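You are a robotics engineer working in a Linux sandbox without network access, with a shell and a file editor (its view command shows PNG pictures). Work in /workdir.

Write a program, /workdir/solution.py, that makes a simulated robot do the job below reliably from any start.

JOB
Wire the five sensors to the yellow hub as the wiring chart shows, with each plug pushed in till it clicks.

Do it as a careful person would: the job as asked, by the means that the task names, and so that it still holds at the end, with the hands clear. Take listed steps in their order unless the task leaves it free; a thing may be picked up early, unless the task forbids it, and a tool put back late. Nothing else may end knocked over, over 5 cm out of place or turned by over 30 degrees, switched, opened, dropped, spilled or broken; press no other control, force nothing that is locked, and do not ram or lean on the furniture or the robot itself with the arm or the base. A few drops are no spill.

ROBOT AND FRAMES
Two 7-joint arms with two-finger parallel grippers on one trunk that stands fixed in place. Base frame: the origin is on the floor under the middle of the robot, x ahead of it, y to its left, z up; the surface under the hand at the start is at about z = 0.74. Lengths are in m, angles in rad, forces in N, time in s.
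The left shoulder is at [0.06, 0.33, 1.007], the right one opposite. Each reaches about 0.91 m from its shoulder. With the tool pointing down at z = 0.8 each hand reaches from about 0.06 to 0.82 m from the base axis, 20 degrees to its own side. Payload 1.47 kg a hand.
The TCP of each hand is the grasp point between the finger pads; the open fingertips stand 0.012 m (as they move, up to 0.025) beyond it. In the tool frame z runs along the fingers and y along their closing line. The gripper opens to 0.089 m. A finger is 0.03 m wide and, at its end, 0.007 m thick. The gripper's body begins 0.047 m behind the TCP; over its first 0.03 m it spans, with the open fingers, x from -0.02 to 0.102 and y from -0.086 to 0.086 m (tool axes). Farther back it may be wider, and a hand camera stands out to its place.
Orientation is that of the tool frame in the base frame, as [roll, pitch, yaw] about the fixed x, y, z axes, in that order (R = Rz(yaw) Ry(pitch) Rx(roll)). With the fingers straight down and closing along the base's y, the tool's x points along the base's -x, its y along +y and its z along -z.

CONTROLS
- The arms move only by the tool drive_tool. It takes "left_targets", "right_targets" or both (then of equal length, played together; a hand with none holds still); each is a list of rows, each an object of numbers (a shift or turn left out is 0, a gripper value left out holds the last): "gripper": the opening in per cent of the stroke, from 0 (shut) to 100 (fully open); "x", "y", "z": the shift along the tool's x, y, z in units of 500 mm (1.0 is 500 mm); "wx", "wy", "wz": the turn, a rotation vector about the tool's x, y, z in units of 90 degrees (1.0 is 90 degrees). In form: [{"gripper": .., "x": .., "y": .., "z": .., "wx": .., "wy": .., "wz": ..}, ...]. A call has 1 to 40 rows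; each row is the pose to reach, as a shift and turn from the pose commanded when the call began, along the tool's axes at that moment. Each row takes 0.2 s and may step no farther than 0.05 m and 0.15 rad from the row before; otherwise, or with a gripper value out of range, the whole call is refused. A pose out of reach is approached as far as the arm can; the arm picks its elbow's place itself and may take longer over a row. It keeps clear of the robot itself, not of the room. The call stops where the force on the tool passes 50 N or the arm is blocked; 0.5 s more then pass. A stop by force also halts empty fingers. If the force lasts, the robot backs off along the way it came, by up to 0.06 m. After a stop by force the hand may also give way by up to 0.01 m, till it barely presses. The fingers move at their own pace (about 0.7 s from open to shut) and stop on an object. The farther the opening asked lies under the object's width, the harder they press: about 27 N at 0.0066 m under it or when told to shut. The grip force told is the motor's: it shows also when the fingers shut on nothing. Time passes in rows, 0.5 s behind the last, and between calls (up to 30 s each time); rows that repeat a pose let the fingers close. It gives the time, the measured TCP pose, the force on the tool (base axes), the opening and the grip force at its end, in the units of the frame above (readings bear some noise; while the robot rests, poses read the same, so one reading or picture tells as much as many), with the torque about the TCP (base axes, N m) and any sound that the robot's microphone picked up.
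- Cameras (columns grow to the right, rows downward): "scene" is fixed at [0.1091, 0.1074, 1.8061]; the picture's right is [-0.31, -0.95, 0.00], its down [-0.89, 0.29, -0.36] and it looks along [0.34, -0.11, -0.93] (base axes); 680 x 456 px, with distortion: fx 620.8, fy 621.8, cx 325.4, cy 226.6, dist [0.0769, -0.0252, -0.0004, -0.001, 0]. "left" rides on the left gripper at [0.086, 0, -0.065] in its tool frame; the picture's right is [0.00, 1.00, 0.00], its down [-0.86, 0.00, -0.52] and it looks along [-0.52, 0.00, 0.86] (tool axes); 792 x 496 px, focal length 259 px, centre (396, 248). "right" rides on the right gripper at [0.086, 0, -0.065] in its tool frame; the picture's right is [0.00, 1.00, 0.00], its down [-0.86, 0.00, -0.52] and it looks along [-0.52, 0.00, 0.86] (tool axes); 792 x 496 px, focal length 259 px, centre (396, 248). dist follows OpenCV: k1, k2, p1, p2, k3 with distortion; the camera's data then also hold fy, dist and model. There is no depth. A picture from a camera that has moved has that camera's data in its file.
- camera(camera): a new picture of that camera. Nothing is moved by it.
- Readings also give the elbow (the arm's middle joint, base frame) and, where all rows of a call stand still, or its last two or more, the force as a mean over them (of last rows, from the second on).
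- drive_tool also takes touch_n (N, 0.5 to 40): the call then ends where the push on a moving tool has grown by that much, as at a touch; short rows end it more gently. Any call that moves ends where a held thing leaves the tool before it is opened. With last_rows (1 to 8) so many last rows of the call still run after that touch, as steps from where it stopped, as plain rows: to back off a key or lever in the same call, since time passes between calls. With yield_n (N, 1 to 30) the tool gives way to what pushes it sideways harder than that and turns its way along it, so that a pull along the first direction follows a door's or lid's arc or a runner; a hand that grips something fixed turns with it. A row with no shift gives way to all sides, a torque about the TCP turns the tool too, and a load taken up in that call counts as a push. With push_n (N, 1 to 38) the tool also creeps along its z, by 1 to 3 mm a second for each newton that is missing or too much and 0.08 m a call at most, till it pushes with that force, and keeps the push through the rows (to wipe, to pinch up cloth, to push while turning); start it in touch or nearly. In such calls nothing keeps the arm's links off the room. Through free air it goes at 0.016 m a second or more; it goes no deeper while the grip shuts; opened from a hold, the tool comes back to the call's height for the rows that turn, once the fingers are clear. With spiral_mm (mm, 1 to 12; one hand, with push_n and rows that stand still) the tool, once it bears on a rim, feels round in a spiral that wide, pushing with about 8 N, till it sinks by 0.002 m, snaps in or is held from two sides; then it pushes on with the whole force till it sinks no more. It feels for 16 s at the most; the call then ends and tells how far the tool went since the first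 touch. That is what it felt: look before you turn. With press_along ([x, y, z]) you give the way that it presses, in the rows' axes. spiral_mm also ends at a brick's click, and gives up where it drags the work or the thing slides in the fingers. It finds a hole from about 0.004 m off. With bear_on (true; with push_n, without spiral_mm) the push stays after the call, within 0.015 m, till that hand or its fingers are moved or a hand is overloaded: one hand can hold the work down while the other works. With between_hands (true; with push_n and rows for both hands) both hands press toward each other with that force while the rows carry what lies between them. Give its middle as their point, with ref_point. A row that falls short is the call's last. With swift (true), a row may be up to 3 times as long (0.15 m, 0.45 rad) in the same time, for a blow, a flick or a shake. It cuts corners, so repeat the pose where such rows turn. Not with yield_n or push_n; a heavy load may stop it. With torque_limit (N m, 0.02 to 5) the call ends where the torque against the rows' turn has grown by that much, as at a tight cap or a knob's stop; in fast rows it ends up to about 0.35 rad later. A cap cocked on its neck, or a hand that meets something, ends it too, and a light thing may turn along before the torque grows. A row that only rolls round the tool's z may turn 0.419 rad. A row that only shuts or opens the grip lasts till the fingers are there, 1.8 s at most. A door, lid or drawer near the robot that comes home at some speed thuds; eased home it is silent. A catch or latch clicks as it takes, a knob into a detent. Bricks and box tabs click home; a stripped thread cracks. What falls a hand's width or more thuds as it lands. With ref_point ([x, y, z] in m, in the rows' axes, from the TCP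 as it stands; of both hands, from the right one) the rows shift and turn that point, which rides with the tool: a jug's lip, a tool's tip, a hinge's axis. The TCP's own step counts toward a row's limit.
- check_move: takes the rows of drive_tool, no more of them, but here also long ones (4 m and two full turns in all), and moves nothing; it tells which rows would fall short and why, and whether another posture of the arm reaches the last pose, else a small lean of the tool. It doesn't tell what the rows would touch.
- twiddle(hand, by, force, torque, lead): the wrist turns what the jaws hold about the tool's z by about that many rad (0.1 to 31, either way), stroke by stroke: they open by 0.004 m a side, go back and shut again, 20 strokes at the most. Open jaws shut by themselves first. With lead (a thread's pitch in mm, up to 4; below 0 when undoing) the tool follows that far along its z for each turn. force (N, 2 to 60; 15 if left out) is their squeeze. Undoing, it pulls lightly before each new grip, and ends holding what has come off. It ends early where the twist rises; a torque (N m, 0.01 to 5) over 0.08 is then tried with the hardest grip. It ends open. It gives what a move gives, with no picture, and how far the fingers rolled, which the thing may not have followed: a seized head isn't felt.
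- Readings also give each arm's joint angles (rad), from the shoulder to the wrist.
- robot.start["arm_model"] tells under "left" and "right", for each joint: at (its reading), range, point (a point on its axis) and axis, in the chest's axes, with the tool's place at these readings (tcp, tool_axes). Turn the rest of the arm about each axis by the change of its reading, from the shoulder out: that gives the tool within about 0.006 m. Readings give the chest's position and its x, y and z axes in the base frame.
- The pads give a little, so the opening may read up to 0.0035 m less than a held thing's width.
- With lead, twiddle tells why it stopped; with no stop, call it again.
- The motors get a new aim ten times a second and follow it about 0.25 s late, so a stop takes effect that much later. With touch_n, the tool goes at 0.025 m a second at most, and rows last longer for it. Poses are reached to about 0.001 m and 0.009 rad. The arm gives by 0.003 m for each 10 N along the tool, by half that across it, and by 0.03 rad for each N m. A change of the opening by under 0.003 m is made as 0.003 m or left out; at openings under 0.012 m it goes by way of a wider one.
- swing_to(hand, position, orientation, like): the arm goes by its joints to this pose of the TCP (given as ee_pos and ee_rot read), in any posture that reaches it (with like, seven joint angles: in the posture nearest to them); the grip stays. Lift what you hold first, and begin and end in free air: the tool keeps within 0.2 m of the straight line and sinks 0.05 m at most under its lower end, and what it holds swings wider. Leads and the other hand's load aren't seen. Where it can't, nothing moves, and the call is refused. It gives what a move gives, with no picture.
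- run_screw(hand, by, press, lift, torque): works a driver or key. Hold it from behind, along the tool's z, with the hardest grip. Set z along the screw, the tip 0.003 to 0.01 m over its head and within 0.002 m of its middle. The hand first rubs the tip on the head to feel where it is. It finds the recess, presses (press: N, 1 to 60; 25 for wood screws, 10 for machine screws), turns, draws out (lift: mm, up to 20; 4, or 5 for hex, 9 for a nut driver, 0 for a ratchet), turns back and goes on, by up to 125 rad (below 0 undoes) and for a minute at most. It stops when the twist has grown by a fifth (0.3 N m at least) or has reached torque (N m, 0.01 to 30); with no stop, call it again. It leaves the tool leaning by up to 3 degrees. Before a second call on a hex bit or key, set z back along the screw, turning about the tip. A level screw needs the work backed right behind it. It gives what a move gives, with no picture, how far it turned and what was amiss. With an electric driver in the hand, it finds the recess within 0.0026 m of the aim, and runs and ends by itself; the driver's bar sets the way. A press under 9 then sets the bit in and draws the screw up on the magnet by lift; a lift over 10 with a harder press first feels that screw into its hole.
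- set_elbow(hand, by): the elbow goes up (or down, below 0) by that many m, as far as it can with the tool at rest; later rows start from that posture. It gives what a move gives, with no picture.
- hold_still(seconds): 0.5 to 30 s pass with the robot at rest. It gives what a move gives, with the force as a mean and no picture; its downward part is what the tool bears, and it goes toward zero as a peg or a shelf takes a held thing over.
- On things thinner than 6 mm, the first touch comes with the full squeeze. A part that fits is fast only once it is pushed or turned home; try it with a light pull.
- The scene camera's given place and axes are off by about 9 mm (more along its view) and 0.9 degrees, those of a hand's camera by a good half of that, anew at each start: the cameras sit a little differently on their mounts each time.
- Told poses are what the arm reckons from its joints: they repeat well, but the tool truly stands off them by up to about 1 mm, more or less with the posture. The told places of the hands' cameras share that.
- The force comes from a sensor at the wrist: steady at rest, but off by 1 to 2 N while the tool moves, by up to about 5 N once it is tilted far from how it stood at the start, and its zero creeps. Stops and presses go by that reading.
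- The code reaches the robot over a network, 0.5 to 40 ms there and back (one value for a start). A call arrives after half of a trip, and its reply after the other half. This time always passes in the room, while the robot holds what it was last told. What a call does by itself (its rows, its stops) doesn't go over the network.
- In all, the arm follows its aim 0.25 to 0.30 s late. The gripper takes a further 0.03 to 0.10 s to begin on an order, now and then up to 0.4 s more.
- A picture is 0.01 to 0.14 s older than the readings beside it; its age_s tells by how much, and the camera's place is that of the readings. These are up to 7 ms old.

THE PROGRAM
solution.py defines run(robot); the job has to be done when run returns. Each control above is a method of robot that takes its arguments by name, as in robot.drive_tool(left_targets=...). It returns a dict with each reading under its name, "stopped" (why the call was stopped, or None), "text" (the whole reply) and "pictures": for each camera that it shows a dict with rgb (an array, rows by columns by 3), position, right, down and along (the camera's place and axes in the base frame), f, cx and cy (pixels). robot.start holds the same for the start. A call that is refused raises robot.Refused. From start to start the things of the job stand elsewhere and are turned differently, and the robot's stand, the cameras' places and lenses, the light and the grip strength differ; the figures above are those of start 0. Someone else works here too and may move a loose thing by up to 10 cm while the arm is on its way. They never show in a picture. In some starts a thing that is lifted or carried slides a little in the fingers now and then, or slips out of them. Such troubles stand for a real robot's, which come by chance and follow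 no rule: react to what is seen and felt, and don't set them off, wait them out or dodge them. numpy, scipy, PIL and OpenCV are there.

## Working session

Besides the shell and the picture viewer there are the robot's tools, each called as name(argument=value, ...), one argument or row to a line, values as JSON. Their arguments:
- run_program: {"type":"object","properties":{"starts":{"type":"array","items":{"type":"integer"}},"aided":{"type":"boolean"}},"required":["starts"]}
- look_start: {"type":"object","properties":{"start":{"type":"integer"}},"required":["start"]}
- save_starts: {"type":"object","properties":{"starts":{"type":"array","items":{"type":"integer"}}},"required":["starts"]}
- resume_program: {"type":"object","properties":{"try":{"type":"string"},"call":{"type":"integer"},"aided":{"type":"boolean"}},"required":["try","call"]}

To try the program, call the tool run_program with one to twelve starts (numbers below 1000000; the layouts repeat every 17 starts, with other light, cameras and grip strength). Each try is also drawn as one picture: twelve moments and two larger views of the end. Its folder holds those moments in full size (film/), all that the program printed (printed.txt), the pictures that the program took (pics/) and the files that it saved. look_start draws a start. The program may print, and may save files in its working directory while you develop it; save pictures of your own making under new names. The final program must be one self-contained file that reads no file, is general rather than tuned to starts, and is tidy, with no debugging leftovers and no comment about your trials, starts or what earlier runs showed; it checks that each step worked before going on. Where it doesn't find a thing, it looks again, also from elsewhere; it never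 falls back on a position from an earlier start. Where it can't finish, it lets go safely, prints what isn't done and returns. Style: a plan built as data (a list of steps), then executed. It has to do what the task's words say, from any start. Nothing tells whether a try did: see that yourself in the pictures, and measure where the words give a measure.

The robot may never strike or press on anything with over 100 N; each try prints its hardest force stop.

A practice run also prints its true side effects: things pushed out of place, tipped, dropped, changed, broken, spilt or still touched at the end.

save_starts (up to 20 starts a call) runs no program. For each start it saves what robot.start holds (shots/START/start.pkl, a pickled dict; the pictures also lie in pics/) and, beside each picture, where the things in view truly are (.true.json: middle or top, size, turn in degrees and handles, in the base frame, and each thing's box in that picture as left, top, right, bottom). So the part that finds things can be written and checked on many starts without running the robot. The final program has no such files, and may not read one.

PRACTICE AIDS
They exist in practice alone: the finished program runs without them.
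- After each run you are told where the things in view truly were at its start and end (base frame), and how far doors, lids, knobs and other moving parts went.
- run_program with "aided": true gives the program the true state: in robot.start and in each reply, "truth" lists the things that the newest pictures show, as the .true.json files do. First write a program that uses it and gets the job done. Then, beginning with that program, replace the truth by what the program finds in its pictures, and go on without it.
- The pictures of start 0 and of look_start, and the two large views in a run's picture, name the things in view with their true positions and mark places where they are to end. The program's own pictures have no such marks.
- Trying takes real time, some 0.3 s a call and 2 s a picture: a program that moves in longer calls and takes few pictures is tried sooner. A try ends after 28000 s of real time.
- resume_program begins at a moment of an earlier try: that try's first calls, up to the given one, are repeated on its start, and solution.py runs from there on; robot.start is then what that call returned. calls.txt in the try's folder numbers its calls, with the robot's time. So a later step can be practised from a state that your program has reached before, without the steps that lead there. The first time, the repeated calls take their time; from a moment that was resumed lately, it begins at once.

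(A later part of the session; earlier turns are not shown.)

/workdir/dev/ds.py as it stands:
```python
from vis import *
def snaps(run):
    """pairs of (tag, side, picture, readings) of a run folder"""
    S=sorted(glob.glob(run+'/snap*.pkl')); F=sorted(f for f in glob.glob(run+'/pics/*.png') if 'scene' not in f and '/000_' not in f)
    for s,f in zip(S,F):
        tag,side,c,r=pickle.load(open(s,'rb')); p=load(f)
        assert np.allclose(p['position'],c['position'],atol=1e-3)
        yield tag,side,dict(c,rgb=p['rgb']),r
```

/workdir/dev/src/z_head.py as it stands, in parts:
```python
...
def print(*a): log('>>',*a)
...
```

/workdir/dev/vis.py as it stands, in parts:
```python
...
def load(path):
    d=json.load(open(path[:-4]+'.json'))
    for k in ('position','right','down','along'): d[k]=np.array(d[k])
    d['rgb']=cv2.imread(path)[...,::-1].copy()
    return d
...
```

```bash
cd /workdir/dev/src; cat z_head.py z_e1.py; cat ../h.py; cat ../t_dry.py
```

```text
import time, pickle, traceback
np.set_printoptions(linewidth=220,suppress=True,precision=3)
_log=open('log.txt','w')
def log(*a): _log.write(' '.join(map(str,a))+'\n'); _log.flush()
T0=time.time(); NS=[0]
_snap=Cell.snap
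def snap(s,arm):
    import sys
    rep=s.robot.camera(camera=arm.side); NS[0]+=1; f=sys._getframe(1); tag=f.f_code.co_name+'<'+f.f_back.f_code.co_name
    if 'truth' in rep: s.readings['truth']=rep['truth']
    log(f"  pic {NS[0]} t={s.readings['clock']:.0f} wall={time.time()-T0:.0f}",tag,arm.side,arm.place,np.degrees(angles(arm.axes)).round(),'q',np.round(arm.joints,1))
    extra=dict(mount=arm.mount,cast=arm.cast,board=s.board and (s.board.x,s.board.y,s.board.yaw))
    pickle.dump((tag,arm.side,{k:v for k,v in rep['pictures'][arm.side].items() if k!='rgb'},{k:v for k,v in s.readings.items() if k not in('pictures','text','arm_model')}|extra),open(f'snap{NS[0]:03d}.pkl','wb'))
    return View(rep['pictures'][arm.side],(arm.place,arm.axes),arm.mount,arm.cast)
Cell.snap=snap
def print(*a): log('>>',*a)
NAMES=dict(yellow=-83,orange=-48,green=-145,purple=66.6,blue=126)
JOB=[None]
def cname(hue): return min(NAMES,key=lambda n:abs(wrap(hue-np.radians(NAMES[n]))))
def tplugs(name=None): return [t for t in JOB[0].readings.get('truth',[]) if t['name'].endswith('plug') and (name is None or t['name'].startswith(name))]
def tnear(p):
    T=tplugs()
    return min(T,key=lambda t:np.linalg.norm(t['centre']-p)) if T else None
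def ps(p): return f"[{p.at(0.0235)} h{np.degrees(bearing(p.way))%360:.0f} r{np.degrees(np.arcsin(p.way[2])):.0f} m{p.match:.2f}]"
def ts(t): return t and f"<{t['name'][:2]} {t['centre']} h{(t['yaw']-90)%360:.0f} t{t['tilt']}>"
_init=Cell.__init__
def init(s,robot): _init(s,robot); JOB[0]=s
Cell.__init__=init
NC=[0]; VERB=[None]
_call=Arm.call
def call(a,control,**k):
    r=_call(a,control,**k); NC[0]+=1
    st=r.get('stopped'); short='short' in r['text'] and 'short of' 
    if VERB[0]:
        top,heading,held=VERB[0]; B=np.column_stack([level(heading),level(heading+np.pi/2),UP]); tip=a.place+a.axes@held.tip; t=tnear(tip+0.0235*UP)
        tr=t and f"true {np.round((np.array(t['centre'])-0.0235*UP-top)@B*1e3)} tilt {t['tilt']}"
        opts={n:v for n,v in k.items() if n in('touch_n','yield_n','push_n','spiral_mm')}
        log(f"     t={r['clock']:.1f} {opts} tip {np.round((tip-top)@B*1e3,1)} {tr} lean {np.degrees(angles(a.axes)[1]):.1f} F {np.round(a.read('force')@B,1)} gf {a.read('gripper_force')} {r.get('heard') or ''} {(st or '')[:150] if 'spiral_mm' in k else ''}")
    elif r.get('heard') or (st and 'touch_n' not in k): log('     !!',control,r.get('heard'),st)
    a.last=r
    return r
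Arm.call=call
_go=Arm.go
def go(a,*poses,**k):
    try: _go(a,*poses,**k)
    except Trouble:
        log('     SHORT',a.place,poses[-1][0],np.degrees(angles(a.axes)),np.degrees(angles(poses[-1][1])),np.round(a.joints,2),a.last['text'][:500]); raise
Arm.go=go
def wrapm(cls,name,before=None,after=None):
    f=getattr(cls,name)
    def g(s,*a,**k):
        if before: before(s,*a,**k)
        r=f(s,*a,**k)
        if after: after(s,r,*a,**k)
        return r
    g.__name__=name; setattr(cls,name,g)
wrapm(Survey,'find',after=lambda s,r,lead:log('  found',cname(lead.hue),*[ps(p)+str(ts(tnear(p.at(0.0235)))) for p in lead.loose],len(lead.spots)))
wrapm(Wiring,'best_route',after=lambda s,r,lead,k:log(f'  route to {k}: cost {r.cost:.1f} {r.arm.side} slant {np.degrees(r.slant):.0f} flip {r.flipped}',ps(r.plug),r.stage and ('stage '+ps(r.stage)+' '+r.taker.side)))
def _closed(s,held,arm,plug,slant,flipped):
    p=Plug(arm.place+arm.axes@held.tip,arm.axes@held.way); t=tnear(p.at(0.0235)); B=np.column_stack([level(bearing(p.way)),level(bearing(p.way)+np.pi/2),UP])
    log(f"  closed w={arm.read('width')} gf={arm.read('gripper_force')} held {held.tip*1e3} plug z {p.tip[2]:.4f}",ts(t),t and np.round((t['centre']-p.at(0.0235))@B*1e3,1))
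wrapm(Wiring,'close_on',after=_closed)
def _hov(s,r,arm,lead,plug,held,socket):
    heading,h2,top=r; B=np.column_stack([level(heading),level(heading+np.pi/2),UP])
    log(f"  hover socket {socket} heading {np.degrees(heading):.0f} slide {(held.tip-h2.tip)@held.way*1e3:.1f} hole {(top-s.board.socket(socket))@B*1e3}")
wrapm(Wiring,'hover',after=_hov)
_ins=Wiring.insert
def insert(s,arm,heading,held,top):
    VERB[0]=top,heading,held
    try: _ins(s,arm,heading,held,top)
    finally: VERB[0]=None
Wiring.insert=insert
_run=run
def run(robot):
    try: _run(robot)
    except Exception: log(traceback.format_exc())
    log('END',JOB[0].readings['clock'],[(cname(l.hue),l.sockets) for l in JOB[0].leads])
    robot.camera(camera='scene')
def press(arm,held,axes,zero,loads,aim,tag):
    for load in loads:
        force=arm.read('force')-zero; tip=arm.place+arm.axes@held.tip
        aim[:2]+=0.00012*np.clip(force[:2],-4,4)
        goal=np.r_[tip[:2]+1.4*(aim-tip)[:2],tip[2]-0.00045*np.clip(load-force[2],-2,4.5)]
        arm.drive((goal-axes@held.tip,axes))
        if 'snap' in arm.sounds[-1]: return True
    return False
def exp_push(c,arm,lead,plug,held,socket,offs):
    heading,held,top=c.hover(arm,lead,plug,held,socket)
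    for du,dl in offs:
        place,axes=seat_pose(held,top+0.004*UP+du*1e-3*level(heading),heading)
        tip=place+axes@held.tip; axes=frame(heading,angles(axes)[1]+np.radians(dl)); 
        arm.go((tip-axes@held.tip,axes),step=0.012); zero=arm.read('force'); log('  OFFSET',du,'LEAN',dl,'zero',zero@np.column_stack([level(heading),level(heading+np.pi/2),UP]))
        VERB[0]=top,heading,held
        arm.shift(-0.014*UP,step=0.002,touch_n=3); aim=arm.place+arm.axes@held.tip; z0=aim[2]
        press(arm,held,axes,zero,[5,8],aim,'')
        sunk=z0-(arm.place+arm.axes@held.tip)[2]; ok=False
        if sunk>0.0008: ok=press(arm,held,axes,zero,[11,14,17,19,21,21,21],aim,'')
        if sunk>0.0008 and not ok:
            for l in (2,4,-2,-4):
                ok=press(arm,held,frame(heading,angles(axes)[1]+np.radians(l)),zero,[20],aim,'')
                if ok: break
        log('  RESULT',ok,round(sunk*1e3,1)); VERB[0]=None
        for k in range(9):
            press(arm,held,axes,zero,[],aim,''); tip=arm.place+arm.axes@held.tip
            arm.drive((np.r_[aim[:2],tip[2]+(0.008 if k==0 else 0.003)]-axes@held.tip,axes))
            if (arm.place+arm.axes@held.tip)[2]>top[2]: break
        arm.shift(0.006*UP); v=c.snap(arm); t=tnear(arm.place); log('  out',ts(t),arm.read('width'))
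        held=Plug(held.tip+((t['centre'][2]-0.0235-(arm.place+arm.axes@held.tip)[2])*UP)@arm.axes,held.way)
        if t['tilt']>9: break
def run(robot):
  try:
    c=Wiring(robot); execute(survey_plan(c)); G=[l for l in c.leads if cname(l.hue)=='green'][0]; P=[l for l in c.leads if cname(l.hue)=='purple'][0]
    k=min(BOARDS,key=lambda k:np.hypot(BOARDS[k][0]-c.board.x,BOARDS[k][1]-c.board.y)); log('layout',k)
    if k in(13,2,0):
        lead,socket={13:(P,9),2:(G,1),0:(G,6)}[k]
        arm,plug,held=c.take(lead,socket)
        exp_push(c,arm,lead,plug,held,socket,[(0,0),(0,2),(0,-2),(0,4),(0,-4),(0,0)])
    else:
        c.find(G); plug=G.loose[0]; arm=c.arms[0]; pl,ax=grasp_pose(plug,0.0); _,q,st=arm.chain.postures(pl[None],ax[None])
        c.pick_up(G,Route(0,arm,plug,q[st.argmin()],0.0)); w=float(arm.read('width'))
        for d in (-1.0,-0.5,-0.25,0,0.15,0.3,0.45,0.6,0.3,0.15,0):
            arm.grip(w+d*1e-3); a=arm.read('width'),arm.read('gripper_force'); arm.send([{}]*3); log('from shut',d,w,a,arm.read('width'),arm.read('gripper_force')); arm.grip(0); log('      shut',arm.read('width'),arm.read('gripper_force'))
        for d in (0.3,0.15,0,-0.25,-0.5):
            arm.grip(0.02); arm.grip(w+d*1e-3); log('from open',d,arm.read('width'),arm.read('gripper_force'))
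  except Exception: log(traceback.format_exc())
BOARDS={0:(.545,-.05),2:(.595,-.15),13:(.595,-.1),3:(.695,0),1:(.595,0)}
import pickle,json,time,os,glob,sys
for _f in sorted(glob.glob('/workdir/dev/src/[a-g]*_*.py')): exec(compile(open(_f).read(),_f,'exec'))
np.set_printoptions(linewidth=220,suppress=True,precision=3)
import vis
def truth(i):
    T={}
    for n in ('scene','left','right'):
        for t in json.load(open(f'/workdir/shots/{i%17}/pics/000_{n}.true.json'))['things']: T[(t['name'],tuple(t['centre']))]=t
    return list(T.values())
BOARDS={0:(.545,-.05),1:(.595,0),2:(.595,-.15),3:(.695,0),4:(.595,0),5:(.595,-.05),6:(.695,0),7:(.595,0),8:(.695,0),9:(.645,-.1),10:(.645,-.15),11:(.545,-.05),12:(.695,-.1),13:(.595,-.1),14:(.745,-.15),15:(.695,-.1),16:(.595,-.1)}
from ds import snaps
HUES=dict(yellow=-83,orange=-48,green=-145,purple=66.6,blue=126)
def num(run): return int(run.split('start')[1])
def runs(n): return sorted(glob.glob(f'/workdir/runs/{n}_start*'),key=num)
def views(run):
    for tag,side,c,r in snaps(run):
        tool=np.array(r[side+'_ee_pos']),Rotation.from_euler('xyz',r[side+'_ee_rot']).as_matrix()
        yield tag,View(c,tool,r['mount'],r['cast']),r['board'] and Board(*r['board']),r
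from h import *
class R: pass
for r in runs('013'):
    V=list(views(r)); i=num(r)%17
    rb=R(); rb.start=pickle.load(open(f'../shots/{i}/start.pkl','rb')); c=Wiring(rb); t=time.time()
    c.board=V[-1][2]; c.chart=chart_balls(chart_pose(V[0][1],c.board)); c.ports=[7,5,9,6,8]
    for k,(_,v,_,_) in enumerate(V[-2:]):
        for l in leads_in(v,c.board):
            if (c.board.local(l.loose[0].tip)[1]>0)==k: c.leads.append(l); l.spots=covered_spots([v],l.hue,c.board)
    out=[]; t=time.time()
    for s in wiring_plan(c):
        if s.action==c.choose_lead:
            w=s.arguments[0]; c.choose_lead(w,0)
            try:
                x=c.best_route(w.lead,w.sockets[0]); out.append(f"{w.sockets}{x.arm.side[0]}{x.cost:.1f}"+(f"(s{np.degrees(x.slant):.0f} f{int(x.flipped)} {x.taker.side[0]} h{np.degrees(bearing(x.stage.way))%360:.0f} d{np.linalg.norm(x.stage.middle-x.plug.middle):.2f})" if x.stage else ''))
            except Trouble as e: out.append(str(e))
            w.lead.sockets=list(w.sockets); w.lead.loose=[]; w.lead.spots=w.lead.spots[:0]
    print(i,*out,f'{time.time()-t:.0f}s')
```

```bash
cd /workdir/runs; for s in 0 13 2; do echo "=== $s"; grep -v "  pic" 015_start$s/log.txt | cut -c1-170 | sed -n '6,95p'; done | head -230
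```

```text
=== 0
layout 0
  found green [[0.394 0.158 0.747] h175 r0 m0.89]<gr [0.394, 0.158, 0.747] h176 t90> [[0.397 0.203 0.747] h177 r0 m0.88]<gr [0.397, 0.203, 0.747] h176 t90> 152
  route to 6: cost 2.3 left slant 60 flip False [[0.397 0.203 0.747] h177 r0 m0.88] None
  closed w=0.0147 gf=27.2 held [ 5.369  0.322 47.761] plug z 0.7473 <gr [0.397, 0.203, 0.748] h177 t90> [0.  0.4 0.7]
  hover socket 6 heading 270 slide -0.2 hole [0.2 0.6 0. ]
  OFFSET 0 LEAN 0 zero [ 1.7 -0.5  0.3]
     t=64.3 {'touch_n': 3} tip [-0.6 -0.5 -2.7] true [ 0. -0. -2.] tilt 1 lean -30.2 F [ 1.  -0.8  0.6] gf 26.7  
     t=65.1 {} tip [-0.6 -0.4 -2.5] true [ 0. -0. -2.] tilt 1 lean -30.4 F [ 0.6 -3.   2.7] gf 27.2  
     t=65.9 {} tip [-0.7 -0.5 -3.7] true [ 0. -0. -3.] tilt 1 lean -30.0 F [ 0.8 -1.6  4.5] gf 27.1  
     t=66.6 {} tip [-0.6 -0.4 -4.3] true [ 0. -0. -4.] tilt 0 lean -30.0 F [ 0.8 -1.6  6.1] gf 27.0  
     t=67.4 {} tip [-0.8 -0.6 -6. ] true [ 0. -0. -6.] tilt 0 lean -30.3 F [ 0.7 -1.3  7.2] gf 26.5  
     t=68.1 {} tip [-0.8 -0.6 -6.3] true [ 0. -0. -6.] tilt 0 lean -30.3 F [ 0.5 -0.8  8.9] gf 27.2  
     t=68.9 {} tip [-0.6 -0.5 -6.8] true [ 0. -0. -6.] tilt 0 lean -29.9 F [ 2.1  0.7 10.6] gf 27.1  
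     t=69.6 {} tip [-0.7 -0.6 -7.5] true [ 0. -0. -7.] tilt 0 lean -30.2 F [ 2.6  1.2 12.8] gf 27.0  
     t=70.4 {} tip [-0.6 -0.7 -7.9] true [ 0. -0. -7.] tilt 0 lean -30.3 F [ 3.2  0.8 14.3] gf 27.5  
     t=71.2 {} tip [ -1.1  -0.9 -12.1] true [  0.  -0. -11.] tilt 1 lean -29.9 F [ 3.9  2.2 12.1] gf 26.9 snap 
  RESULT True 1.1
     !! drive_tool pop None
  out <gr [0.544, 0.0, 0.816] h269 t3> 0.0147
  OFFSET 0 LEAN 2 zero [ 1.1 -0.4 -0.1]
     t=79.3 {'touch_n': 3} tip [ 0.1  0.4 -0.3] true [ 0.  1. -1.] tilt 5 lean -28.2 F [ 1.  -0.4  1. ] gf 26.8  
     t=80.1 {} tip [ 0.1  0.4 -0.2] true [ 0.  1. -1.] tilt 4 lean -28.3 F [ 0.7 -1.7  4.2] gf 26.9  
     t=80.8 {} tip [ 0.2  0.6 -0.2] true [ 0.  1. -1.] tilt 4 lean -28.3 F [ 0.2 -2.1  5.7] gf 26.6  
  RESULT False -0.0
  out <gr [0.545, 0.0, 0.817] h269 t5> 0.0147
  OFFSET 0 LEAN -2 zero [ 1.6 -0.6  0.1]
     t=84.9 {'touch_n': 3} tip [-0.7  0.4 -0.4] true [ 1.  1. -1.] tilt 1 lean -32.3 F [ 1.6 -0.6  0.7] gf 26.9  
     t=85.7 {} tip [-0.6  0.3 -0.3] true [ 1.  1. -1.] tilt 1 lean -32.5 F [ 1.8 -0.7  3.2] gf 26.6  
     t=86.4 {} tip [-0.6  0.4 -0.4] true [ 1.  1. -1.] tilt 1 lean -32.2 F [ 0.3 -2.5  6.8] gf 26.9  
  RESULT False 0.0
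  out <gr [0.544, -0.001, 0.817] h269 t1> 0.0147
  OFFSET 0 LEAN 4 zero [ 1.4 -0.2  0.4]
     t=90.4 {'touch_n': 3} tip [-0.1  0.6 -0.4] true [-1.  1. -1.] tilt 7 lean -26.2 F [ 1.3 -0.4  0.2] gf 26.9  
     t=91.1 {} tip [-0.   0.6 -0.4] true [-1.  1. -1.] tilt 6 lean -26.2 F [ 0.7 -1.7  3.6] gf 26.6  
     t=91.9 {} tip [ 0.   0.6 -0.3] true [-1.  1. -1.] tilt 6 lean -26.4 F [ 0.2 -2.7  7.3] gf 26.7  
  RESULT False -0.1
  out <gr [0.545, 0.001, 0.816] h269 t7> 0.0147
  OFFSET 0 LEAN -4 zero [ 1.7 -0.2  0.1]
     t=96.0 {'touch_n': 3} tip [-1.1 -0.9 -0.6] true [ 1. -0. -1.] tilt 3 lean -34.3 F [ 0.7 -1.   0.2] gf 26.9  
     t=96.7 {} tip [-1.1 -0.6 -1.5] true [ 1. -0. -2.] tilt 3 lean -34.4 F [ 0.8 -1.3  2.1] gf 27.0  
     t=97.5 {} tip [-1.1 -0.7 -2.8] true [ 1. -0. -3.] tilt 3 lean -34.0 F [ 0.1 -1.1  4.4] gf 26.9  
     t=98.2 {} tip [-1.1 -0.9 -3.6] true [ 1. -0. -4.] tilt 3 lean -34.1 F [ 0.9 -0.4  4.4] gf 27.1  
     t=99.0 {} tip [-1.2 -1.  -5.2] true [ 1. -0. -5.] tilt 3 lean -34.1 F [1.7 1.1 6.1] gf 27.3  
     t=99.8 {} tip [-1.2 -1.  -5.2] true [ 1. -0. -6.] tilt 3 lean -34.4 F [3.  1.2 7.9] gf 27.0  
     t=100.5 {} tip [-1.3 -0.8 -6. ] true [ 1. -0. -6.] tilt 3 lean -34.1 F [ 2.1  0.4 10.9] gf 26.3  
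     t=101.3 {} tip [-1.4 -0.7 -6.3] true [ 1. -0. -7.] tilt 3 lean -34.5 F [ 2.  -0.8 14. ] gf 26.7  
     t=102.0 {} tip [-1.4 -0.6 -6.7] true [ 1. -0. -7.] tilt 3 lean -34.2 F [ 1.2 -0.5 15. ] gf 27.0  
     t=102.8 {} tip [-1.4 -0.7 -7.1] true [ 1. -0. -7.] tilt 3 lean -34.2 F [ 1.  -1.3 18.1] gf 27.3  
     t=103.5 {} tip [ -1.7  -0.9 -11.3] true [  0.  -0. -12.] tilt 0 lean -31.9 F [ 2.5  2.2 11.7] gf 27.0 snap 
  RESULT True 2.2
     !! drive_tool pop None
  out <gr [0.542, -0.003, 0.814] h270 t3> 0.0147
  OFFSET 0 LEAN 0 zero [ 1.8 -0.9 -0.8]
     t=111.3 {'touch_n': 3} tip [-0.5 -0.4 -0.8] true [ 0. -0. -1.] tilt 0 lean -30.3 F [ 0.4 -2.   0.1] gf 26.8  
     t=112.0 {} tip [-0.4 -0.6 -1.9] true [ 0. -0. -2.] tilt 0 lean -30.2 F [ 1.1 -0.9  1.5] gf 26.7  
     t=113.0 {} tip [-0.5 -0.8 -2.8] true [ 0. -0. -3.] tilt 1 lean -30.3 F [ 1.8 -2.1  4.4] gf 26.6  
     t=113.8 {} tip [-0.7 -0.6 -3.5] true [ 0. -0. -4.] tilt 0 lean -30.3 F [ 1.  -2.3  5.7] gf 27.2  
     t=114.5 {} tip [-0.7 -0.6 -4.9] true [ 0. -0. -5.] tilt 0 lean -29.9 F [ 1.2 -2.8  6.1] gf 27.0  
     t=115.3 {} tip [-0.6 -0.6 -5.6] true [ 0. -0. -6.] tilt 0 lean -30.1 F [ 2.1 -1.1  8.4] gf 26.7  
     t=116.0 {} tip [-0.5 -0.6 -6. ] true [ 0. -0. -6.] tilt 0 lean -30.1 F [ 2.1 -0.7 10.5] gf 26.8  
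     t=116.8 {} tip [-0.7 -0.7 -6.4] true [ 0. -0. -7.] tilt 0 lean -30.3 F [ 2.3  0.1 11.6] gf 26.9  
     t=117.5 {} tip [-0.6 -0.7 -7. ] true [ 0. -0. -7.] tilt 0 lean -30.1 F [ 1.5 -0.4 14.8] gf 26.8  
     t=118.3 {} tip [ -0.5  -0.8 -11.2] true [  0.  -0. -12.] tilt 0 lean -30.0 F [ 2.5  0.8 11.8] gf 27.0 snap 
  RESULT True 2.0
     !! drive_tool pop None
  out <gr [0.543, -0.001, 0.814] h272 t2> 0.0152
=== 13
layout 13
  found purple [[ 0.46  -0.319  0.747] h204 r0 m0.89]<pu [0.461, -0.319, 0.747] h204 t90> [[ 0.478 -0.361  0.747] h203 r0 m0.88]<pu [0.479, -0.361, 0.747] h204 t90> 236
  route to 9: cost 1.2 right slant 60 flip False [[ 0.478 -0.361  0.747] h203 r0 m0.88] None
  closed w=0.0148 gf=27.9 held [ 6.119  0.582 48.638] plug z 0.7472 <pu [0.479, -0.361, 0.748] h204 t90> [-1.3  0.5  0.8]
  hover socket 9 heading 50 slide 2.0 hole [-0.514  1.226  0.   ]
  OFFSET 0 LEAN 0 zero [0.012 0.141 0.   ]
     t=70.8 {'touch_n': 3} tip [-0.5 -0.6 -1.5] true [-1. -1. -2.] tilt 2 lean -30.2 F [ 0.  -0.6  0.5] gf 28.2  
     t=71.6 {} tip [-0.5 -0.6 -1.6] true [-1. -1. -2.] tilt 2 lean -30.8 F [-0.8 -1.5  2.9] gf 27.9  
     t=72.3 {} tip [-0.4 -0.9 -2.8] true [-1. -1. -3.] tilt 2 lean -30.7 F [-1.6 -0.1  5.1] gf 28.2  
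     t=73.1 {} tip [-0.4 -1.  -4.9] true [-1. -1. -5.] tilt 2 lean -30.1 F [-0.5 -1.1  5. ] gf 28.0  
     t=73.9 {} tip [-0.7 -0.9 -5.2] true [-1. -1. -6.] tilt 2 lean -30.5 F [-0.3 -0.4  8.3] gf 27.9  
     t=74.7 {} tip [-0.6 -1.1 -5.7] true [-0. -1. -6.] tilt 2 lean -30.6 F [-0.5  0.6 10.1] gf 27.9  
     t=75.4 {} tip [-0.4 -1.2 -6.4] true [-1. -1. -7.] tilt 2 lean -30.2 F [-0.2  0.6 12.4] gf 27.9  
     t=76.2 {} tip [-0.5 -1.3 -6.8] true [-0. -1. -7.] tilt 2 lean -30.3 F [ 0.7 -0.1 13.8] gf 28.3  
     t=77.0 {} tip [ -0.3  -1.5 -10.9] true [ -0.  -1. -11.] tilt 2 lean -30.2 F [ 1.8 -0.8 10.8] gf 27.9 snap 
  RESULT True 1.3
     !! drive_tool pop None
  out <pu [0.594, -0.198, 0.815] h46 t5> 0.0148
  OFFSET 0 LEAN 2 zero [ 0.346 -0.101  0.   ]
     t=84.2 {'touch_n': 3} tip [ 0.  -0.2 -0.8] true [ 0.  0. -1.] tilt 7 lean -28.4 F [-0.1  0.1  0.6] gf 28.4  
     t=85.0 {} tip [-0.  -0.1 -0.8] true [ 0.  0. -1.] tilt 7 lean -28.5 F [-0.7  0.7  4.2] gf 28.1  
     t=85.7 {} tip [ 0.  -0.1 -0.9] true [ 0.  0. -1.] tilt 7 lean -28.3 F [-0.3  0.2  6.6] gf 28.3  
  RESULT False 0.0
  out <pu [0.593, -0.199, 0.816] h46 t7> 0.0148
  OFFSET 0 LEAN -2 zero [ 0.064 -0.077  0.3  ]
     t=89.8 {'touch_n': 3} tip [-0.2  0.1 -0.7] true [ 1.  1. -1.] tilt 3 lean -32.2 F [ 0.1 -0.2  0.5] gf 27.2  
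     t=90.6 {} tip [-0.1  0.2 -0.9] true [ 2. -0. -1.] tilt 3 lean -32.6 F [-0.1  1.4  4.6] gf 26.9  
     t=91.3 {} tip [-0.3  0.2 -0.9] true [ 2. -0. -1.] tilt 3 lean -32.6 F [-1.9  1.2  7.6] gf 28.3  
  RESULT False 0.2
  out <pu [0.593, -0.198, 0.816] h46 t3> 0.0148
  OFFSET 0 LEAN 4 zero [0. 0. 0.]
     t=95.5 {'touch_n': 3} tip [ 0.1 -0.4 -1.5] true [-1. -1. -1.] tilt 9 lean -26.4 F [ 0.4 -0.2  0.4] gf 27.9  
     t=96.3 {} tip [ 0.2 -0.3 -1.6] true [-1. -1. -1.] tilt 9 lean -26.4 F [-0.8  0.9  3.9] gf 27.7  
     t=97.1 {} tip [ 0.2 -0.3 -1.6] true [-1. -1. -1.] tilt 9 lean -26.5 F [-1.8  1.6  7.3] gf 28.2  
  RESULT False 0.1
  out <pu [0.593, -0.2, 0.817] h46 t9> 0.0148
  OFFSET 0 LEAN -4 zero [0.294 0.116 0.2  ]
     t=101.1 {'touch_n': 3} tip [ 0.   0.  -0.3] true [2. 1. 0.] tilt 1 lean -34.2 F [0.4 0.  0.4] gf 28.3  
     t=101.9 {} tip [ 0.2  0.  -0.2] true [2. 1. 0.] tilt 1 lean -34.7 F [0.2 0.3 3.4] gf 27.6  
     t=102.6 {} tip [ 0.1  0.  -0.3] true [ 2.  1. -1.] tilt 1 lean -34.4 F [0.4 0.2 6.8] gf 28.3  
  RESULT False 0.0
  out <pu [0.593, -0.198, 0.816] h46 t1> 0.0148
  OFFSET 0 LEAN 0 zero [-0.077 -0.064 -0.1  ]
     t=106.7 {'touch_n': 3} tip [ 0.3  0.  -1. ] true [ 1.  1. -1.] tilt 5 lean -30.2 F [0.3 0.3 0.4] gf 28.0  
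     t=107.5 {} tip [ 0.4  0.  -1. ] true [ 1.  1. -1.] tilt 5 lean -30.3 F [-0.7  0.8  3.8] gf 27.8  
     t=108.4 {} tip [ 0.4 -0.  -1. ] true [ 1.  1. -1.] tilt 5 lean -30.6 F [-1.   1.1  7.3] gf 28.1  
  RESULT False -0.0
  out <pu [0.593, -0.198, 0.816] h46 t5> 0.0148
=== 2
layout 2
  found green [[0.395 0.086 0.747] h172 r0 m0.92]<gr [0.395, 0.086, 0.747] h173 t90> [[0.401 0.131 0.747] h172 r0 m0.91]<gr [0.401, 0.131, 0.747] h173 t90> 216
  route to 1: cost 1.7 right slant 60 flip False [[0.395 0.086 0.747] h172 r0 m0.92] None
  closed w=0.0147 gf=27.7 held [ 5.757 -0.02  48.081] plug z 0.7472 <gr [0.395, 0.086, 0.748] h173 t90> [-0.8 -0.6  0.8]
  hover socket 1 heading 320 slide 1.2 hole [-0.04   0.717  0.   ]
  OFFSET 0 LEAN 0 zero [-0.116  0.294 -0.1  ]
     t=78.2 {'touch_n': 3} tip [-0.1  0.2 -1.1] true [ 0.  0. -1.] tilt 1 lean -30.3 F [-0.3  0.1  0. ] gf 28.0  
     t=79.0 {} tip [-0.   0.3 -1. ] true [ 0.  0. -1.] tilt 1 lean -30.5 F [-1.1 -2.1  4.8] gf 27.7  
     t=79.8 {} tip [-0.1  0.3 -1.1] true [ 0.  0. -1.] tilt 1 lean -30.3 F [-1.5 -2.4  6.8] gf 27.8  
  RESULT False -0.0
  out <gr [0.484, -0.081, 0.821] h319 t1> 0.0147
  OFFSET 0 LEAN 2 zero [-0.269  0.166  0.1  ]
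     t=83.7 {'touch_n': 3} tip [-0.4  0.3 -1.4] true [-1.  1. -1.] tilt 2 lean -28.5 F [-0.4 -0.   0.2] gf 28.0  
     t=84.5 {} tip [-0.4  0.4 -1.4] true [-1.  1. -1.] tilt 2 lean -28.6 F [-0.6 -1.7  4.4] gf 28.1  
     t=85.2 {} tip [-0.5 -0.5 -3.5] true [-1. -0. -3.] tilt 2 lean -28.3 F [-1.2 -2.7  3.6] gf 27.5  
     t=86.1 {} tip [-0.3 -0.7 -5.8] true [-1. -1. -5.] tilt 3 lean -28.1 F [-1.1 -3.9  5.2] gf 27.8  
     t=86.9 {} tip [-0.3 -0.8 -6.2] true [-1. -1. -6.] tilt 2 lean -28.4 F [-0.9 -4.4  7.3] gf 28.1  
     t=87.6 {} tip [-0.3 -0.7 -6.8] true [-1. -1. -6.] tilt 2 lean -28.2 F [-0.4 -3.1  9.8] gf 28.0  
     t=88.6 {} tip [-0.3 -0.7 -7.3] true [-1. -1. -7.] tilt 3 lean -28.1 F [ 0.7 -0.8 10.8] gf 27.7  
     t=89.4 {} tip [-0.5 -0.7 -7.7] true [-1. -1. -7.] tilt 2 lean -28.3 F [ 0.2 -0.9 13.6] gf 28.5  
     t=90.2 {} tip [-0.5 -0.8 -8.1] true [-1. -0. -7.] tilt 2 lean -28.7 F [ 1.2  1.4 14.5] gf 27.7  
     t=91.0 {} tip [ -0.2  -0.8 -11.8] true [ -1.  -1. -11.] tilt 3 lean -28.2 F [ 1.1  4.6 10.9] gf 27.7 snap 
  RESULT True 2.1
     !! drive_tool pop None
  out <gr [0.483, -0.084, 0.819] h321 t4> 0.0152
  OFFSET 0 LEAN -2 zero [-0.615  0.267 -0.1  ]
     t=97.9 {'touch_n': 3} tip [-0.7  0.2 -0.4] true [ 1.  1. -1.] tilt 2 lean -32.3 F [-0.5  0.4  0.4] gf 28.1  
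     t=98.6 {} tip [-0.6  0.1 -0.4] true [ 1.  1. -1.] tilt 2 lean -32.4 F [-0.9 -1.1  4.8] gf 28.0  
     t=99.4 {} tip [-0.7  0.3 -0.4] true [ 1.  1. -1.] tilt 1 lean -32.6 F [-1.2 -1.8  6.8] gf 27.7  
  RESULT False -0.0
  out <gr [0.485, -0.081, 0.822] h320 t1> 0.0152
  OFFSET 0 LEAN 4 zero [-0.321  0.383  0.   ]
     t=103.6 {'touch_n': 3} tip [ 0.3  0.  -0.7] true [-1.  1. -1.] tilt 6 lean -26.2 F [-0.5  0.1  0.2] gf 27.9  
     t=104.3 {} tip [ 0.2  0.1 -0.6] true [-1.  1. -1.] tilt 6 lean -26.4 F [-1.  -1.5  4.6] gf 27.8  
     t=105.2 {} tip [ 0.2  0.1 -0.7] true [-1.  1. -1.] tilt 6 lean -26.4 F [-1.8 -2.5  7. ] gf 28.1  
  RESULT False 0.0
  out <gr [0.483, -0.081, 0.821] h320 t6> 0.0147
  OFFSET 0 LEAN -4 zero [-0.309  0.524  0.2  ]
     t=110.2 {'touch_n': 3} tip [-0.   0.6 -0.8] true [ 2.  1. -0.] tilt 2 lean -34.3 F [-0.3  0.1  0.3] gf 27.9  
     t=111.0 {} tip [ 0.   0.6 -0.8] true [ 2.  1. -0.] tilt 2 lean -34.4 F [-0.9 -1.4  4.3] gf 27.5  
     t=111.8 {} tip [ 0.   0.7 -0.9] true [ 2.  1. -0.] tilt 2 lean -34.2 F [-0.6 -1.4  8.3] gf 28.0  
  RESULT False 0.0
  out <gr [0.486, -0.082, 0.82] h320 t2> 0.0147
  OFFSET 0 LEAN 0 zero [-0.358 -0.04  -0.1  ]
     t=116.5 {'touch_n': 3} tip [-0.2  0.3 -0.7] true [ 0.  0. -1.] tilt 2 lean -30.4 F [-0.5  0.1  0.3] gf 28.1  
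     t=117.4 {} tip [-0.2  0.3 -0.8] true [ 0.  0. -1.] tilt 2 lean -30.3 F [-1.  -1.1  4.9] gf 28.1  
     t=118.1 {} tip [-0.3  0.4 -0.8] true [ 1.  1. -1.] tilt 2 lean -30.5 F [-1.3 -2.2  6.5] gf 27.9  
  RESULT False 0.1
  out <gr [0.485, -0.081, 0.821] h320 t2> 0.0147
```

```bash
cd /workdir/runs; for s in 0 3 9 13; do echo "=== $s"; grep -v "  pic" 014_start$s/log.txt | grep -v "     t=" | cut -c1-200 | sed -n '6,40p'; done | head -130; python3 - <<'E'
import pickle,numpy as np
s=pickle.load(open('/workdir/shots/0/start.pkl','rb')); print(s['arm_model']['left']['range']); print(np.round(s['arm_model']['left']['point'],3))
E
```

```text
=== 0
>> done: choose a lead from port 2 to sensor 4 from the left
  found green [[0.394 0.157 0.747] h177 r0 m0.89]<gr [0.394, 0.158, 0.747] h176 t90> [[0.397 0.203 0.747] h177 r0 m0.88]<gr [0.397, 0.203, 0.747] h176 t90> 153
  route to 6: cost 2.3 left slant 60 flip False [[0.397 0.203 0.747] h177 r0 m0.88] None
  closed w=0.0147 gf=26.3 held [ 5.408  0.096 47.776] plug z 0.7473 <gr [0.397, 0.203, 0.748] h176 t90> [-0.1  0.   0.7]
  hover socket 6 heading 270 slide -0.2 hole [0.4 0.8 0. ]
>> plug it into port 2: the plug did not click
  found green [[0.38  0.138 0.747] h183 r0 m0.91]<gr [0.38, 0.139, 0.748] h181 t90> [[0.399 0.206 0.747] h195 r0 m0.87]<gr [0.398, 0.207, 0.748] h193 t88> 183
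  route to 6: cost 1.9 left slant 60 flip False [[0.399 0.206 0.747] h195 r0 m0.87] None
  closed w=0.0147 gf=27.0 held [ 5.832  0.473 48.612] plug z 0.7476 <gr [0.399, 0.207, 0.748] h195 t87> [-0.8  0.3  0.4]
  hover socket 6 heading 270 slide -0.4 hole [0.5 0.8 0. ]
>> done: plug it into port 2
  found green [[0.387 0.142 0.747] h167 r0 m0.90]<gr [0.388, 0.142, 0.748] h175 t88> 63
>> plug it into sensor 4 from the left: no hand can get at the plug
  found green [[0.388 0.142 0.747] h167 r0 m0.90]<gr [0.388, 0.142, 0.748] h175 t88> 59
>> plug it into sensor 4 from the left: no hand can get at the plug
  found green [[0.387 0.142 0.747] h167 r0 m0.90]<gr [0.388, 0.142, 0.748] h175 t88> 64
>> plug it into sensor 4 from the left: no hand can get at the plug
  found green [[0.387 0.142 0.747] h168 r0 m0.90]<gr [0.388, 0.142, 0.748] h175 t88> 70
>> plug it into sensor 4 from the left: no hand can get at the plug
  found green [[0.388 0.142 0.747] h168 r0 m0.89]<gr [0.388, 0.142, 0.748] h175 t88> 69
>> plug it into sensor 4 from the left: no hand can get at the plug
  found green [[0.387 0.142 0.747] h167 r0 m0.91]<gr [0.388, 0.142, 0.748] h175 t88> 63
>> plug it into sensor 4 from the left: no hand can get at the plug
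>> NOT DONE: plug it into sensor 4 from the left
>> NOT DONE: choose a lead from port 5 to sensor 3 from the left
>> NOT DONE: plug it into port 5
>> NOT DONE: plug it into sensor 3 from the left
>> NOT DONE: choose a lead from sensor 1 from the left to port 3
>> NOT DONE: plug it into sensor 1 from the left
>> NOT DONE: plug it into port 3
>> NOT DONE: choose a lead from port 1 to sensor 2 from the left
>> NOT DONE: plug it into port 1
>> NOT DONE: plug it into sensor 2 from the left
>> NOT DONE: choose a lead from sensor 5 from the left to port 4
>> NOT DONE: plug it into sensor 5 from the left
=== 3
>> done: choose a lead from port 2 to sensor 4 from the left
  found green [[0.633 0.282 0.747] h183 r0 m0.85]<gr [0.634, 0.284, 0.747] h183 t90> [[0.631 0.328 0.747] h182 r0 m0.84]<gr [0.632, 0.329, 0.748] h182 t88> 139
  route to 6: cost 4.3 left slant 0 flip True [[0.633 0.282 0.747] h183 r0 m0.85] stage [[0.571 0.227 0.747] h220 r0 m1.00] left
  closed w=0.0148 gf=24.4 held [-28.234  -0.067  19.885] plug z 0.7475 <gr [0.634, 0.284, 0.748] h183 t90> [-2.2  0.5  0.5]
  found green [[0.623 0.348 0.747] h172 r0 m0.91]<gr [0.624, 0.348, 0.748] h174 t90> [[0.572 0.234 0.747] h187 r0 m0.89]<gr [0.574, 0.235, 0.748] h186 t90> 223
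  route to 6: cost 3.5 left slant 0 flip False [[0.572 0.234 0.747] h187 r0 m0.89] stage [[0.571 0.227 0.747] h220 r0 m1.00] left
  closed w=0.0148 gf=25.0 held [27.62  -0.03  19.445] plug z 0.7475 <gr [0.574, 0.234, 0.748] h187 t90> [-1.7  0.9  0.5]
  closed w=0.0156 gf=22.6 held [ 5.253  0.094 47.686] plug z 0.7472 <gr [0.564, 0.224, 0.747] h213 t90> [ 7.2 -1.5 -0.2]
  hover socket 6 heading 250 slide -6.6 hole [-0.214 -0.581  0.   ]
     SHORT [0.687 0.025 0.871] [0.587 0.241 0.793] [-110.198  -30.082] [-140.   60.] [ 0.7   1.26 -0.34  0.42 -0.19  1.59 -1.34] clock: 121.5
left_ee_pos: [0.6873, 0.0253, 0.8705]
left_ee_rot: [-3.131, 0.525, -1.918]
left_force: [0.1, 0.1, -0.1]
left_wrist_torque: [-0.03, 0.03, 0.0]
left_width: 0.0152
left_gripper_force: 22.5
left_joint angles: [0.696, 1.26, -0.339, 0.424, -0.192, 1.588, -1.342]
left_elbow: [0.2969, 0.1548, 1.05]
left hand out of reach, approached as far as the arm can: row 2 (row 2: the arm is stretched; short by 0.035 m and 0.0 rad)
right_ee_pos: [0.3599, -0.4199, 1.0798]
right_ee_rot: [3.138, 0.003, 0.
>> plug it into port 2: the left hand fell short (None)
  found green [[0.609 0.329 0.747] h133 r0 m0.84]<gr [0.609, 0.329, 0.748] h313 t90> [[0.627 0.09  0.756] h269 r6 m0.78]<gr [0.627, 0.092, 0.756] h89 t90> 122
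  route to 6: cost 4.9 left slant 0 flip False [[0.627 0.09  0.756] h269 r6 m0.78] stage [[0.612 0.226 0.747] h240 r0 m1.00] left
  closed w=0.0148 gf=24.7 held [28.18  -0.184 19.469] plug z 0.7589 <gr [0.627, 0.091, 0.755] h91 t90> [-0.3  0.3 -1.5]
  closed w=0.0148 gf=25.0 held [ 5.598 -0.445 47.505] plug z 0.7473 <gr [0.611, 0.225, 0.747] h58 t90> [ 1.5  0.1 -0.3]
  hover socket 6 heading 250 slide -0.6 hole [-0.658 -0.479  0.   ]
>> done: plug it into port 2
>> the left arm has no way to its goal
>> the left arm has no way to its goal
>> the left arm has no way to its goal
>> the left arm has no way to its goal
>> the left arm has no way to its goal
>> the left arm has no way to its goal
>> the left arm has no way to its goal
=== 9
>> done: choose a lead from port 2 to sensor 4 from the left
  found green [[0.551 0.157 0.747] h195 r0 m0.89]<gr [0.551, 0.158, 0.747] h14 t90> [[0.578 0.12  0.747] h220 r0 m0.87]<gr [0.578, 0.12, 0.748] h41 t93> 184
  route to 6: cost 2.6 left slant 0 flip False [[0.551 0.157 0.747] h195 r0 m0.89] stage [[0.52  0.159 0.747] h200 r0 m1.00] left
  closed w=0.0153 gf=27.9 held [28.104 -0.397 19.187] plug z 0.7475 <gr [0.551, 0.158, 0.748] h12 t90> [0.1 0.2 0.5]
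  closed w=0.0148 gf=27.8 held [ 5.72   0.221 48.718] plug z 0.7474 <gr [0.521, 0.159, 0.748] h20 t90> [-0.7  0.5  0.6]
  hover socket 6 heading 240 slide 1.0 hole [-0.187  0.246  0.   ]
>> done: plug it into port 2
>> the left arm has no way to its goal
>> the left arm has no way to its goal
>> the left arm has no way to its goal
>> the left arm has no way to its goal
>> the left arm has no way to its goal
>> the left arm has no way to its goal
>> the left arm has no way to its goal
>> the left arm has no way to its goal
>> plug it into sensor 4 from the left: no loose plug of the lead is in sight
>> the left arm has no way to its goal
>> the left arm has no way to its goal
>> the left arm has no way to its goal
>> the left arm has no way to its goal
>> the left arm has no way to its goal
>> the left arm has no way to its goal
>> the left arm has no way to its goal
>> the left arm has no way to its goal
>> plug it into sensor 4 from the left: no loose plug of the lead is in sight
  found green [[0.517 0.096 0.747] h164 r0 m0.95]<gr [0.517, 0.096, 0.748] h345 t90> 49
  route to 3: cost 5.2 left slant 0 flip False [[0.517 0.096 0.747] h164 r0 m0.95] stage [[0.52  0.129 0.747] h200 r0 m1.00] left
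  closed w=0.014 gf=27.8 held [28.199 -0.283 25.544] plug z 0.7475 <gr [0.517, 0.096, 0.748] h344 t89> [-1.3 -0.3  0.5]
  closed w=0.0132 gf=28.1 held [ 5.475 -0.294 48.996] plug z 0.7490 <gr [0.507, 0.13, 0.748] h6 t93> [12.1 -5.2 -1. ]
     SHORT [ 0.523 -0.178  0.904] [ 0.521 -0.182  0.878] [-130.421  -28.591] [-130.     -30.183] [ 1.03  1.22 -0.14  0.37 -0.35  1.69 -1.32] clock: 128.3
left_ee_pos: [0.5226, -0.1776, 0.9041]
left_ee_rot: [3.138, 0.499, -2.278]
left_force: [0.5, 0.2, -0.1]
left_wrist_torque: [-0.03, 0.09, 0.03]
left_width: 0.0127
=== 13
>> done: choose a lead from port 2 to sensor 4 from the left
  found green [[0.525 0.124 0.747] h198 r0 m0.91]<gr [0.525, 0.125, 0.747] h198 t90> [[0.513 0.167 0.747] h198 r0 m0.90]<gr [0.513, 0.168, 0.748] h197 t89> 202
  route to 6: cost 1.3 left slant 60 flip False [[0.513 0.167 0.747] h198 r0 m0.90] None
>> plug it into port 2: the left arm has no way to its goal
  found green [[0.525 0.125 0.747] h198 r0 m0.91]<gr [0.525, 0.125, 0.747] h198 t90> [[0.513 0.168 0.747] h198 r0 m0.90]<gr [0.513, 0.168, 0.748] h197 t89> 191
  route to 6: cost 1.3 left slant 60 flip False [[0.513 0.168 0.747] h198 r0 m0.90] None
  closed w=0.0148 gf=27.8 held [ 5.638  0.327 48.111] plug z 0.7464 <gr [0.513, 0.168, 0.748] h197 t89> [ 0.3 -0.   1.6]
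  hover socket 6 heading 250 slide 0.5 hole [0.248 0.393 0.   ]
>> done: plug it into port 2
  found green [[0.515 0.139 0.747] h138 r0 m0.91]<gr [0.515, 0.139, 0.748] h317 t90> 66
  route to 3: cost 3.4 right slant 0 flip False [[0.515 0.139 0.747] h138 r0 m0.91] stage [[0.43  0.193 0.747] h140 r0 m1.00] right
  closed w=0.0148 gf=28.0 held [27.758 -0.006 20.539] plug z 0.7475 <gr [0.515, 0.139, 0.747] h316 t90> [-0.9 -0.3 -0.5]
>> plug it into sensor 4 from the left: the fingers did not close on the plug
  found green [[0.467 0.151 0.747] h148 r0 m0.88]<gr [0.467, 0.151, 0.748] h328 t90> 96
  route to 3: cost 2.4 right slant 60 flip False [[0.467 0.151 0.747] h148 r0 m0.88] None
  closed w=0.0148 gf=28.3 held [ 5.859 -0.518 47.948] plug z 0.7473 <gr [0.467, 0.151, 0.747] h326 t90> [-1.7  0.  -0.3]
  hover socket 3 heading 300 slide -2.5 hole [-0.473 -0.839  0.   ]
>> done: plug it into sensor 4 from the left
>> done: choose a lead from port 5 to sensor 3 from the left
  found purple [[ 0.46  -0.32   0.747] h204 r0 m0.89]<pu [0.461, -0.319, 0.747] h204 t90> [[ 0.479 -0.362  0.747] h205 r0 m0.88]<pu [0.479, -0.361, 0.747] h204 t90> 240
  route to 9: cost 1.2 right slant 60 flip False [[ 0.479 -0.362  0.747] h205 r0 m0.88] None
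[[-3.05433, 3.05433], [-2.02458, 2.05949], [-3.05433, 3.05433], [-0.05236, 3.15905], [-3.05433, 3.05433], [-1.65806, 3.10669], [-3.05433, 3.05433]]
[[ 0.06   0.33   0.   ]
 [ 0.06   0.33   0.   ]
 [-0.004  0.382  0.281]
 [ 0.042  0.361  0.296]
 [ 0.359  0.212  0.32 ]
 [ 0.359  0.212  0.32 ]
 [ 0.427  0.178  0.223]]
```

```bash
cd /workdir/runs; for s in 1 3; do echo "=== $s"; grep -v "  pic" 015_start$s/log.txt | cut -c1-140 | sed -n '8,40p'; done; cat ../dev/vis.py | head -50
```

```text
=== 1
Traceback (most recent call last):
  File "solution.py", line 1490, in run
    c.pick_up(G,Route(0,arm,plug,q[st.argmin()],0.0)); w=float(arm.read('width'))
    ~~~~~~~~~^^^^^^^^^^^^^^^^^^^^^^^^^^^^^^^^^^^^^^^^
  File "solution.py", line 1207, in pick_up
    self.travel(arm, arm.chain.solve(near[None], axes[None], route.q)[0][0])
    ~~~~~~~~~~~^^^^^^^^^^^^^^^^^^^^^^^^^^^^^^^^^^^^^^^^^^^^^^^^^^^^^^^^^^^^^
  File "solution.py", line 1004, in travel
    self.swing_over(arm, q)
    ~~~~~~~~~~~~~~~^^^^^^^^
  File "solution.py", line 1023, in swing_over
    raise Trouble(f"the {arm.side} arm has no way to its goal")
<run_path>.Trouble: the left arm has no way to its goal

=== 3
  closed w=0.0148 gf=25.3 held [27.828 -0.059 20.5  ] plug z 0.7475 <gr [0.634, 0.284, 0.748] h183 t90> [-1.2  0.2  0.5]
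from shut -1.0 0.0148 (array(0.015), array(17.2)) 0.0148 17.2
      shut 0.0148 17.9
from shut -0.5 0.0148 (array(0.015), array(1.7)) 0.0148 2.2
      shut 0.0148 21.5
from shut -0.25 0.0148 (array(0.015), array(2.2)) 0.0148 1.4
      shut 0.0148 21.3
from shut 0 0.0148 (array(0.015), array(0.)) 0.0148 0.1
      shut 0.0148 24.4
from shut 0.15 0.0148 (array(0.015), array(0.)) 0.0148 0.1
      shut 0.0148 25.1
from shut 0.3 0.0148 (array(0.015), array(0.)) 0.0148 0.1
      shut 0.0148 25.1
from shut 0.45 0.0148 (array(0.015), array(0.)) 0.0148 0.0
      shut 0.0148 25.4
from shut 0.6 0.0148 (array(0.015), array(0.)) 0.0148 0.0
      shut 0.0148 25.5
from shut 0.3 0.0148 (array(0.015), array(0.)) 0.0148 0.0
      shut 0.0148 20.1
from shut 0.15 0.0148 (array(0.015), array(0.)) 0.0148 0.1
      shut 0.0148 25.3
from shut 0 0.0148 (array(0.015), array(0.)) 0.0148 0.1
      shut 0.0148 25.0
from open 0.3 0.0148 0.1
from open 0.15 0.0148 0.0
from open 0 0.0148 0.1
from open -0.25 0.0148 2.0
from open -0.5 0.0148 2.3
import numpy as np, cv2, json, pickle, glob
def load(path):
    d=json.load(open(path[:-4]+'.json'))
    for k in ('position','right','down','along'): d[k]=np.array(d[k])
    d['rgb']=cv2.imread(path)[...,::-1].copy()
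    return d
def proj(c,P):
    q=np.asarray(P,float)-c['position']
    z=q@c['along']
    return np.stack([c['cx']+c['f']*(q@c['right'])/z,c['cy']+c['f']*(q@c['down'])/z],-1)
def ray(c,uv):
    uv=np.asarray(uv,float)
    return c['along']+((uv[...,0]-c['cx'])/c['f'])[...,None]*c['right']+((uv[...,1]-c['cy'])/c['f'])[...,None]*c['down']
def onz(c,uv,z):
    d=ray(c,uv); return c['position']+d*((z-c['position'][2])/d[...,2])[...,None]
def tri(obs):
    A=np.zeros((3,3));b=np.zeros(3)
    for c,uv in obs:
        d=ray(c,uv);d/=np.linalg.norm(d);M=np.eye(3)-np.outer(d,d);A+=M;b+=M@c['position']
    P=np.linalg.solve(A,b)
    return P,[np.round(proj(c,P)-uv,1) for c,uv in obs]
def plane(c,o,ex,ey,w,h,s):
    u,v=np.meshgrid((np.arange(int(w/s))+.5)*s-w/2,(np.arange(int(h/s))+.5)*s-h/2)
    P=np.array(o)+u[...,None]*np.array(ex)+v[...,None]*np.array(ey)
    uv=proj(c,P).astype(np.float32)
    return cv2.remap(c['rgb'],uv[...,0],uv[...,1],cv2.INTER_CUBIC)
def save(n,rgb): cv2.imwrite('/workdir/tmp/'+n+'.png',np.ascontiguousarray(rgb[...,::-1]))
def grid(ims,n):
    ims=list(ims); h=max(i.shape[0] for i in ims); w=max(i.shape[1] for i in ims)
    ims=[np.pad(i,((0,h-i.shape[0]),(0,w-i.shape[1]),(0,0))) for i in ims]
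    while len(ims)%n: ims.append(np.zeros_like(ims[0]))
    return np.vstack([np.hstack(ims[k:k+n]) for k in range(0,len(ims),n)])
```

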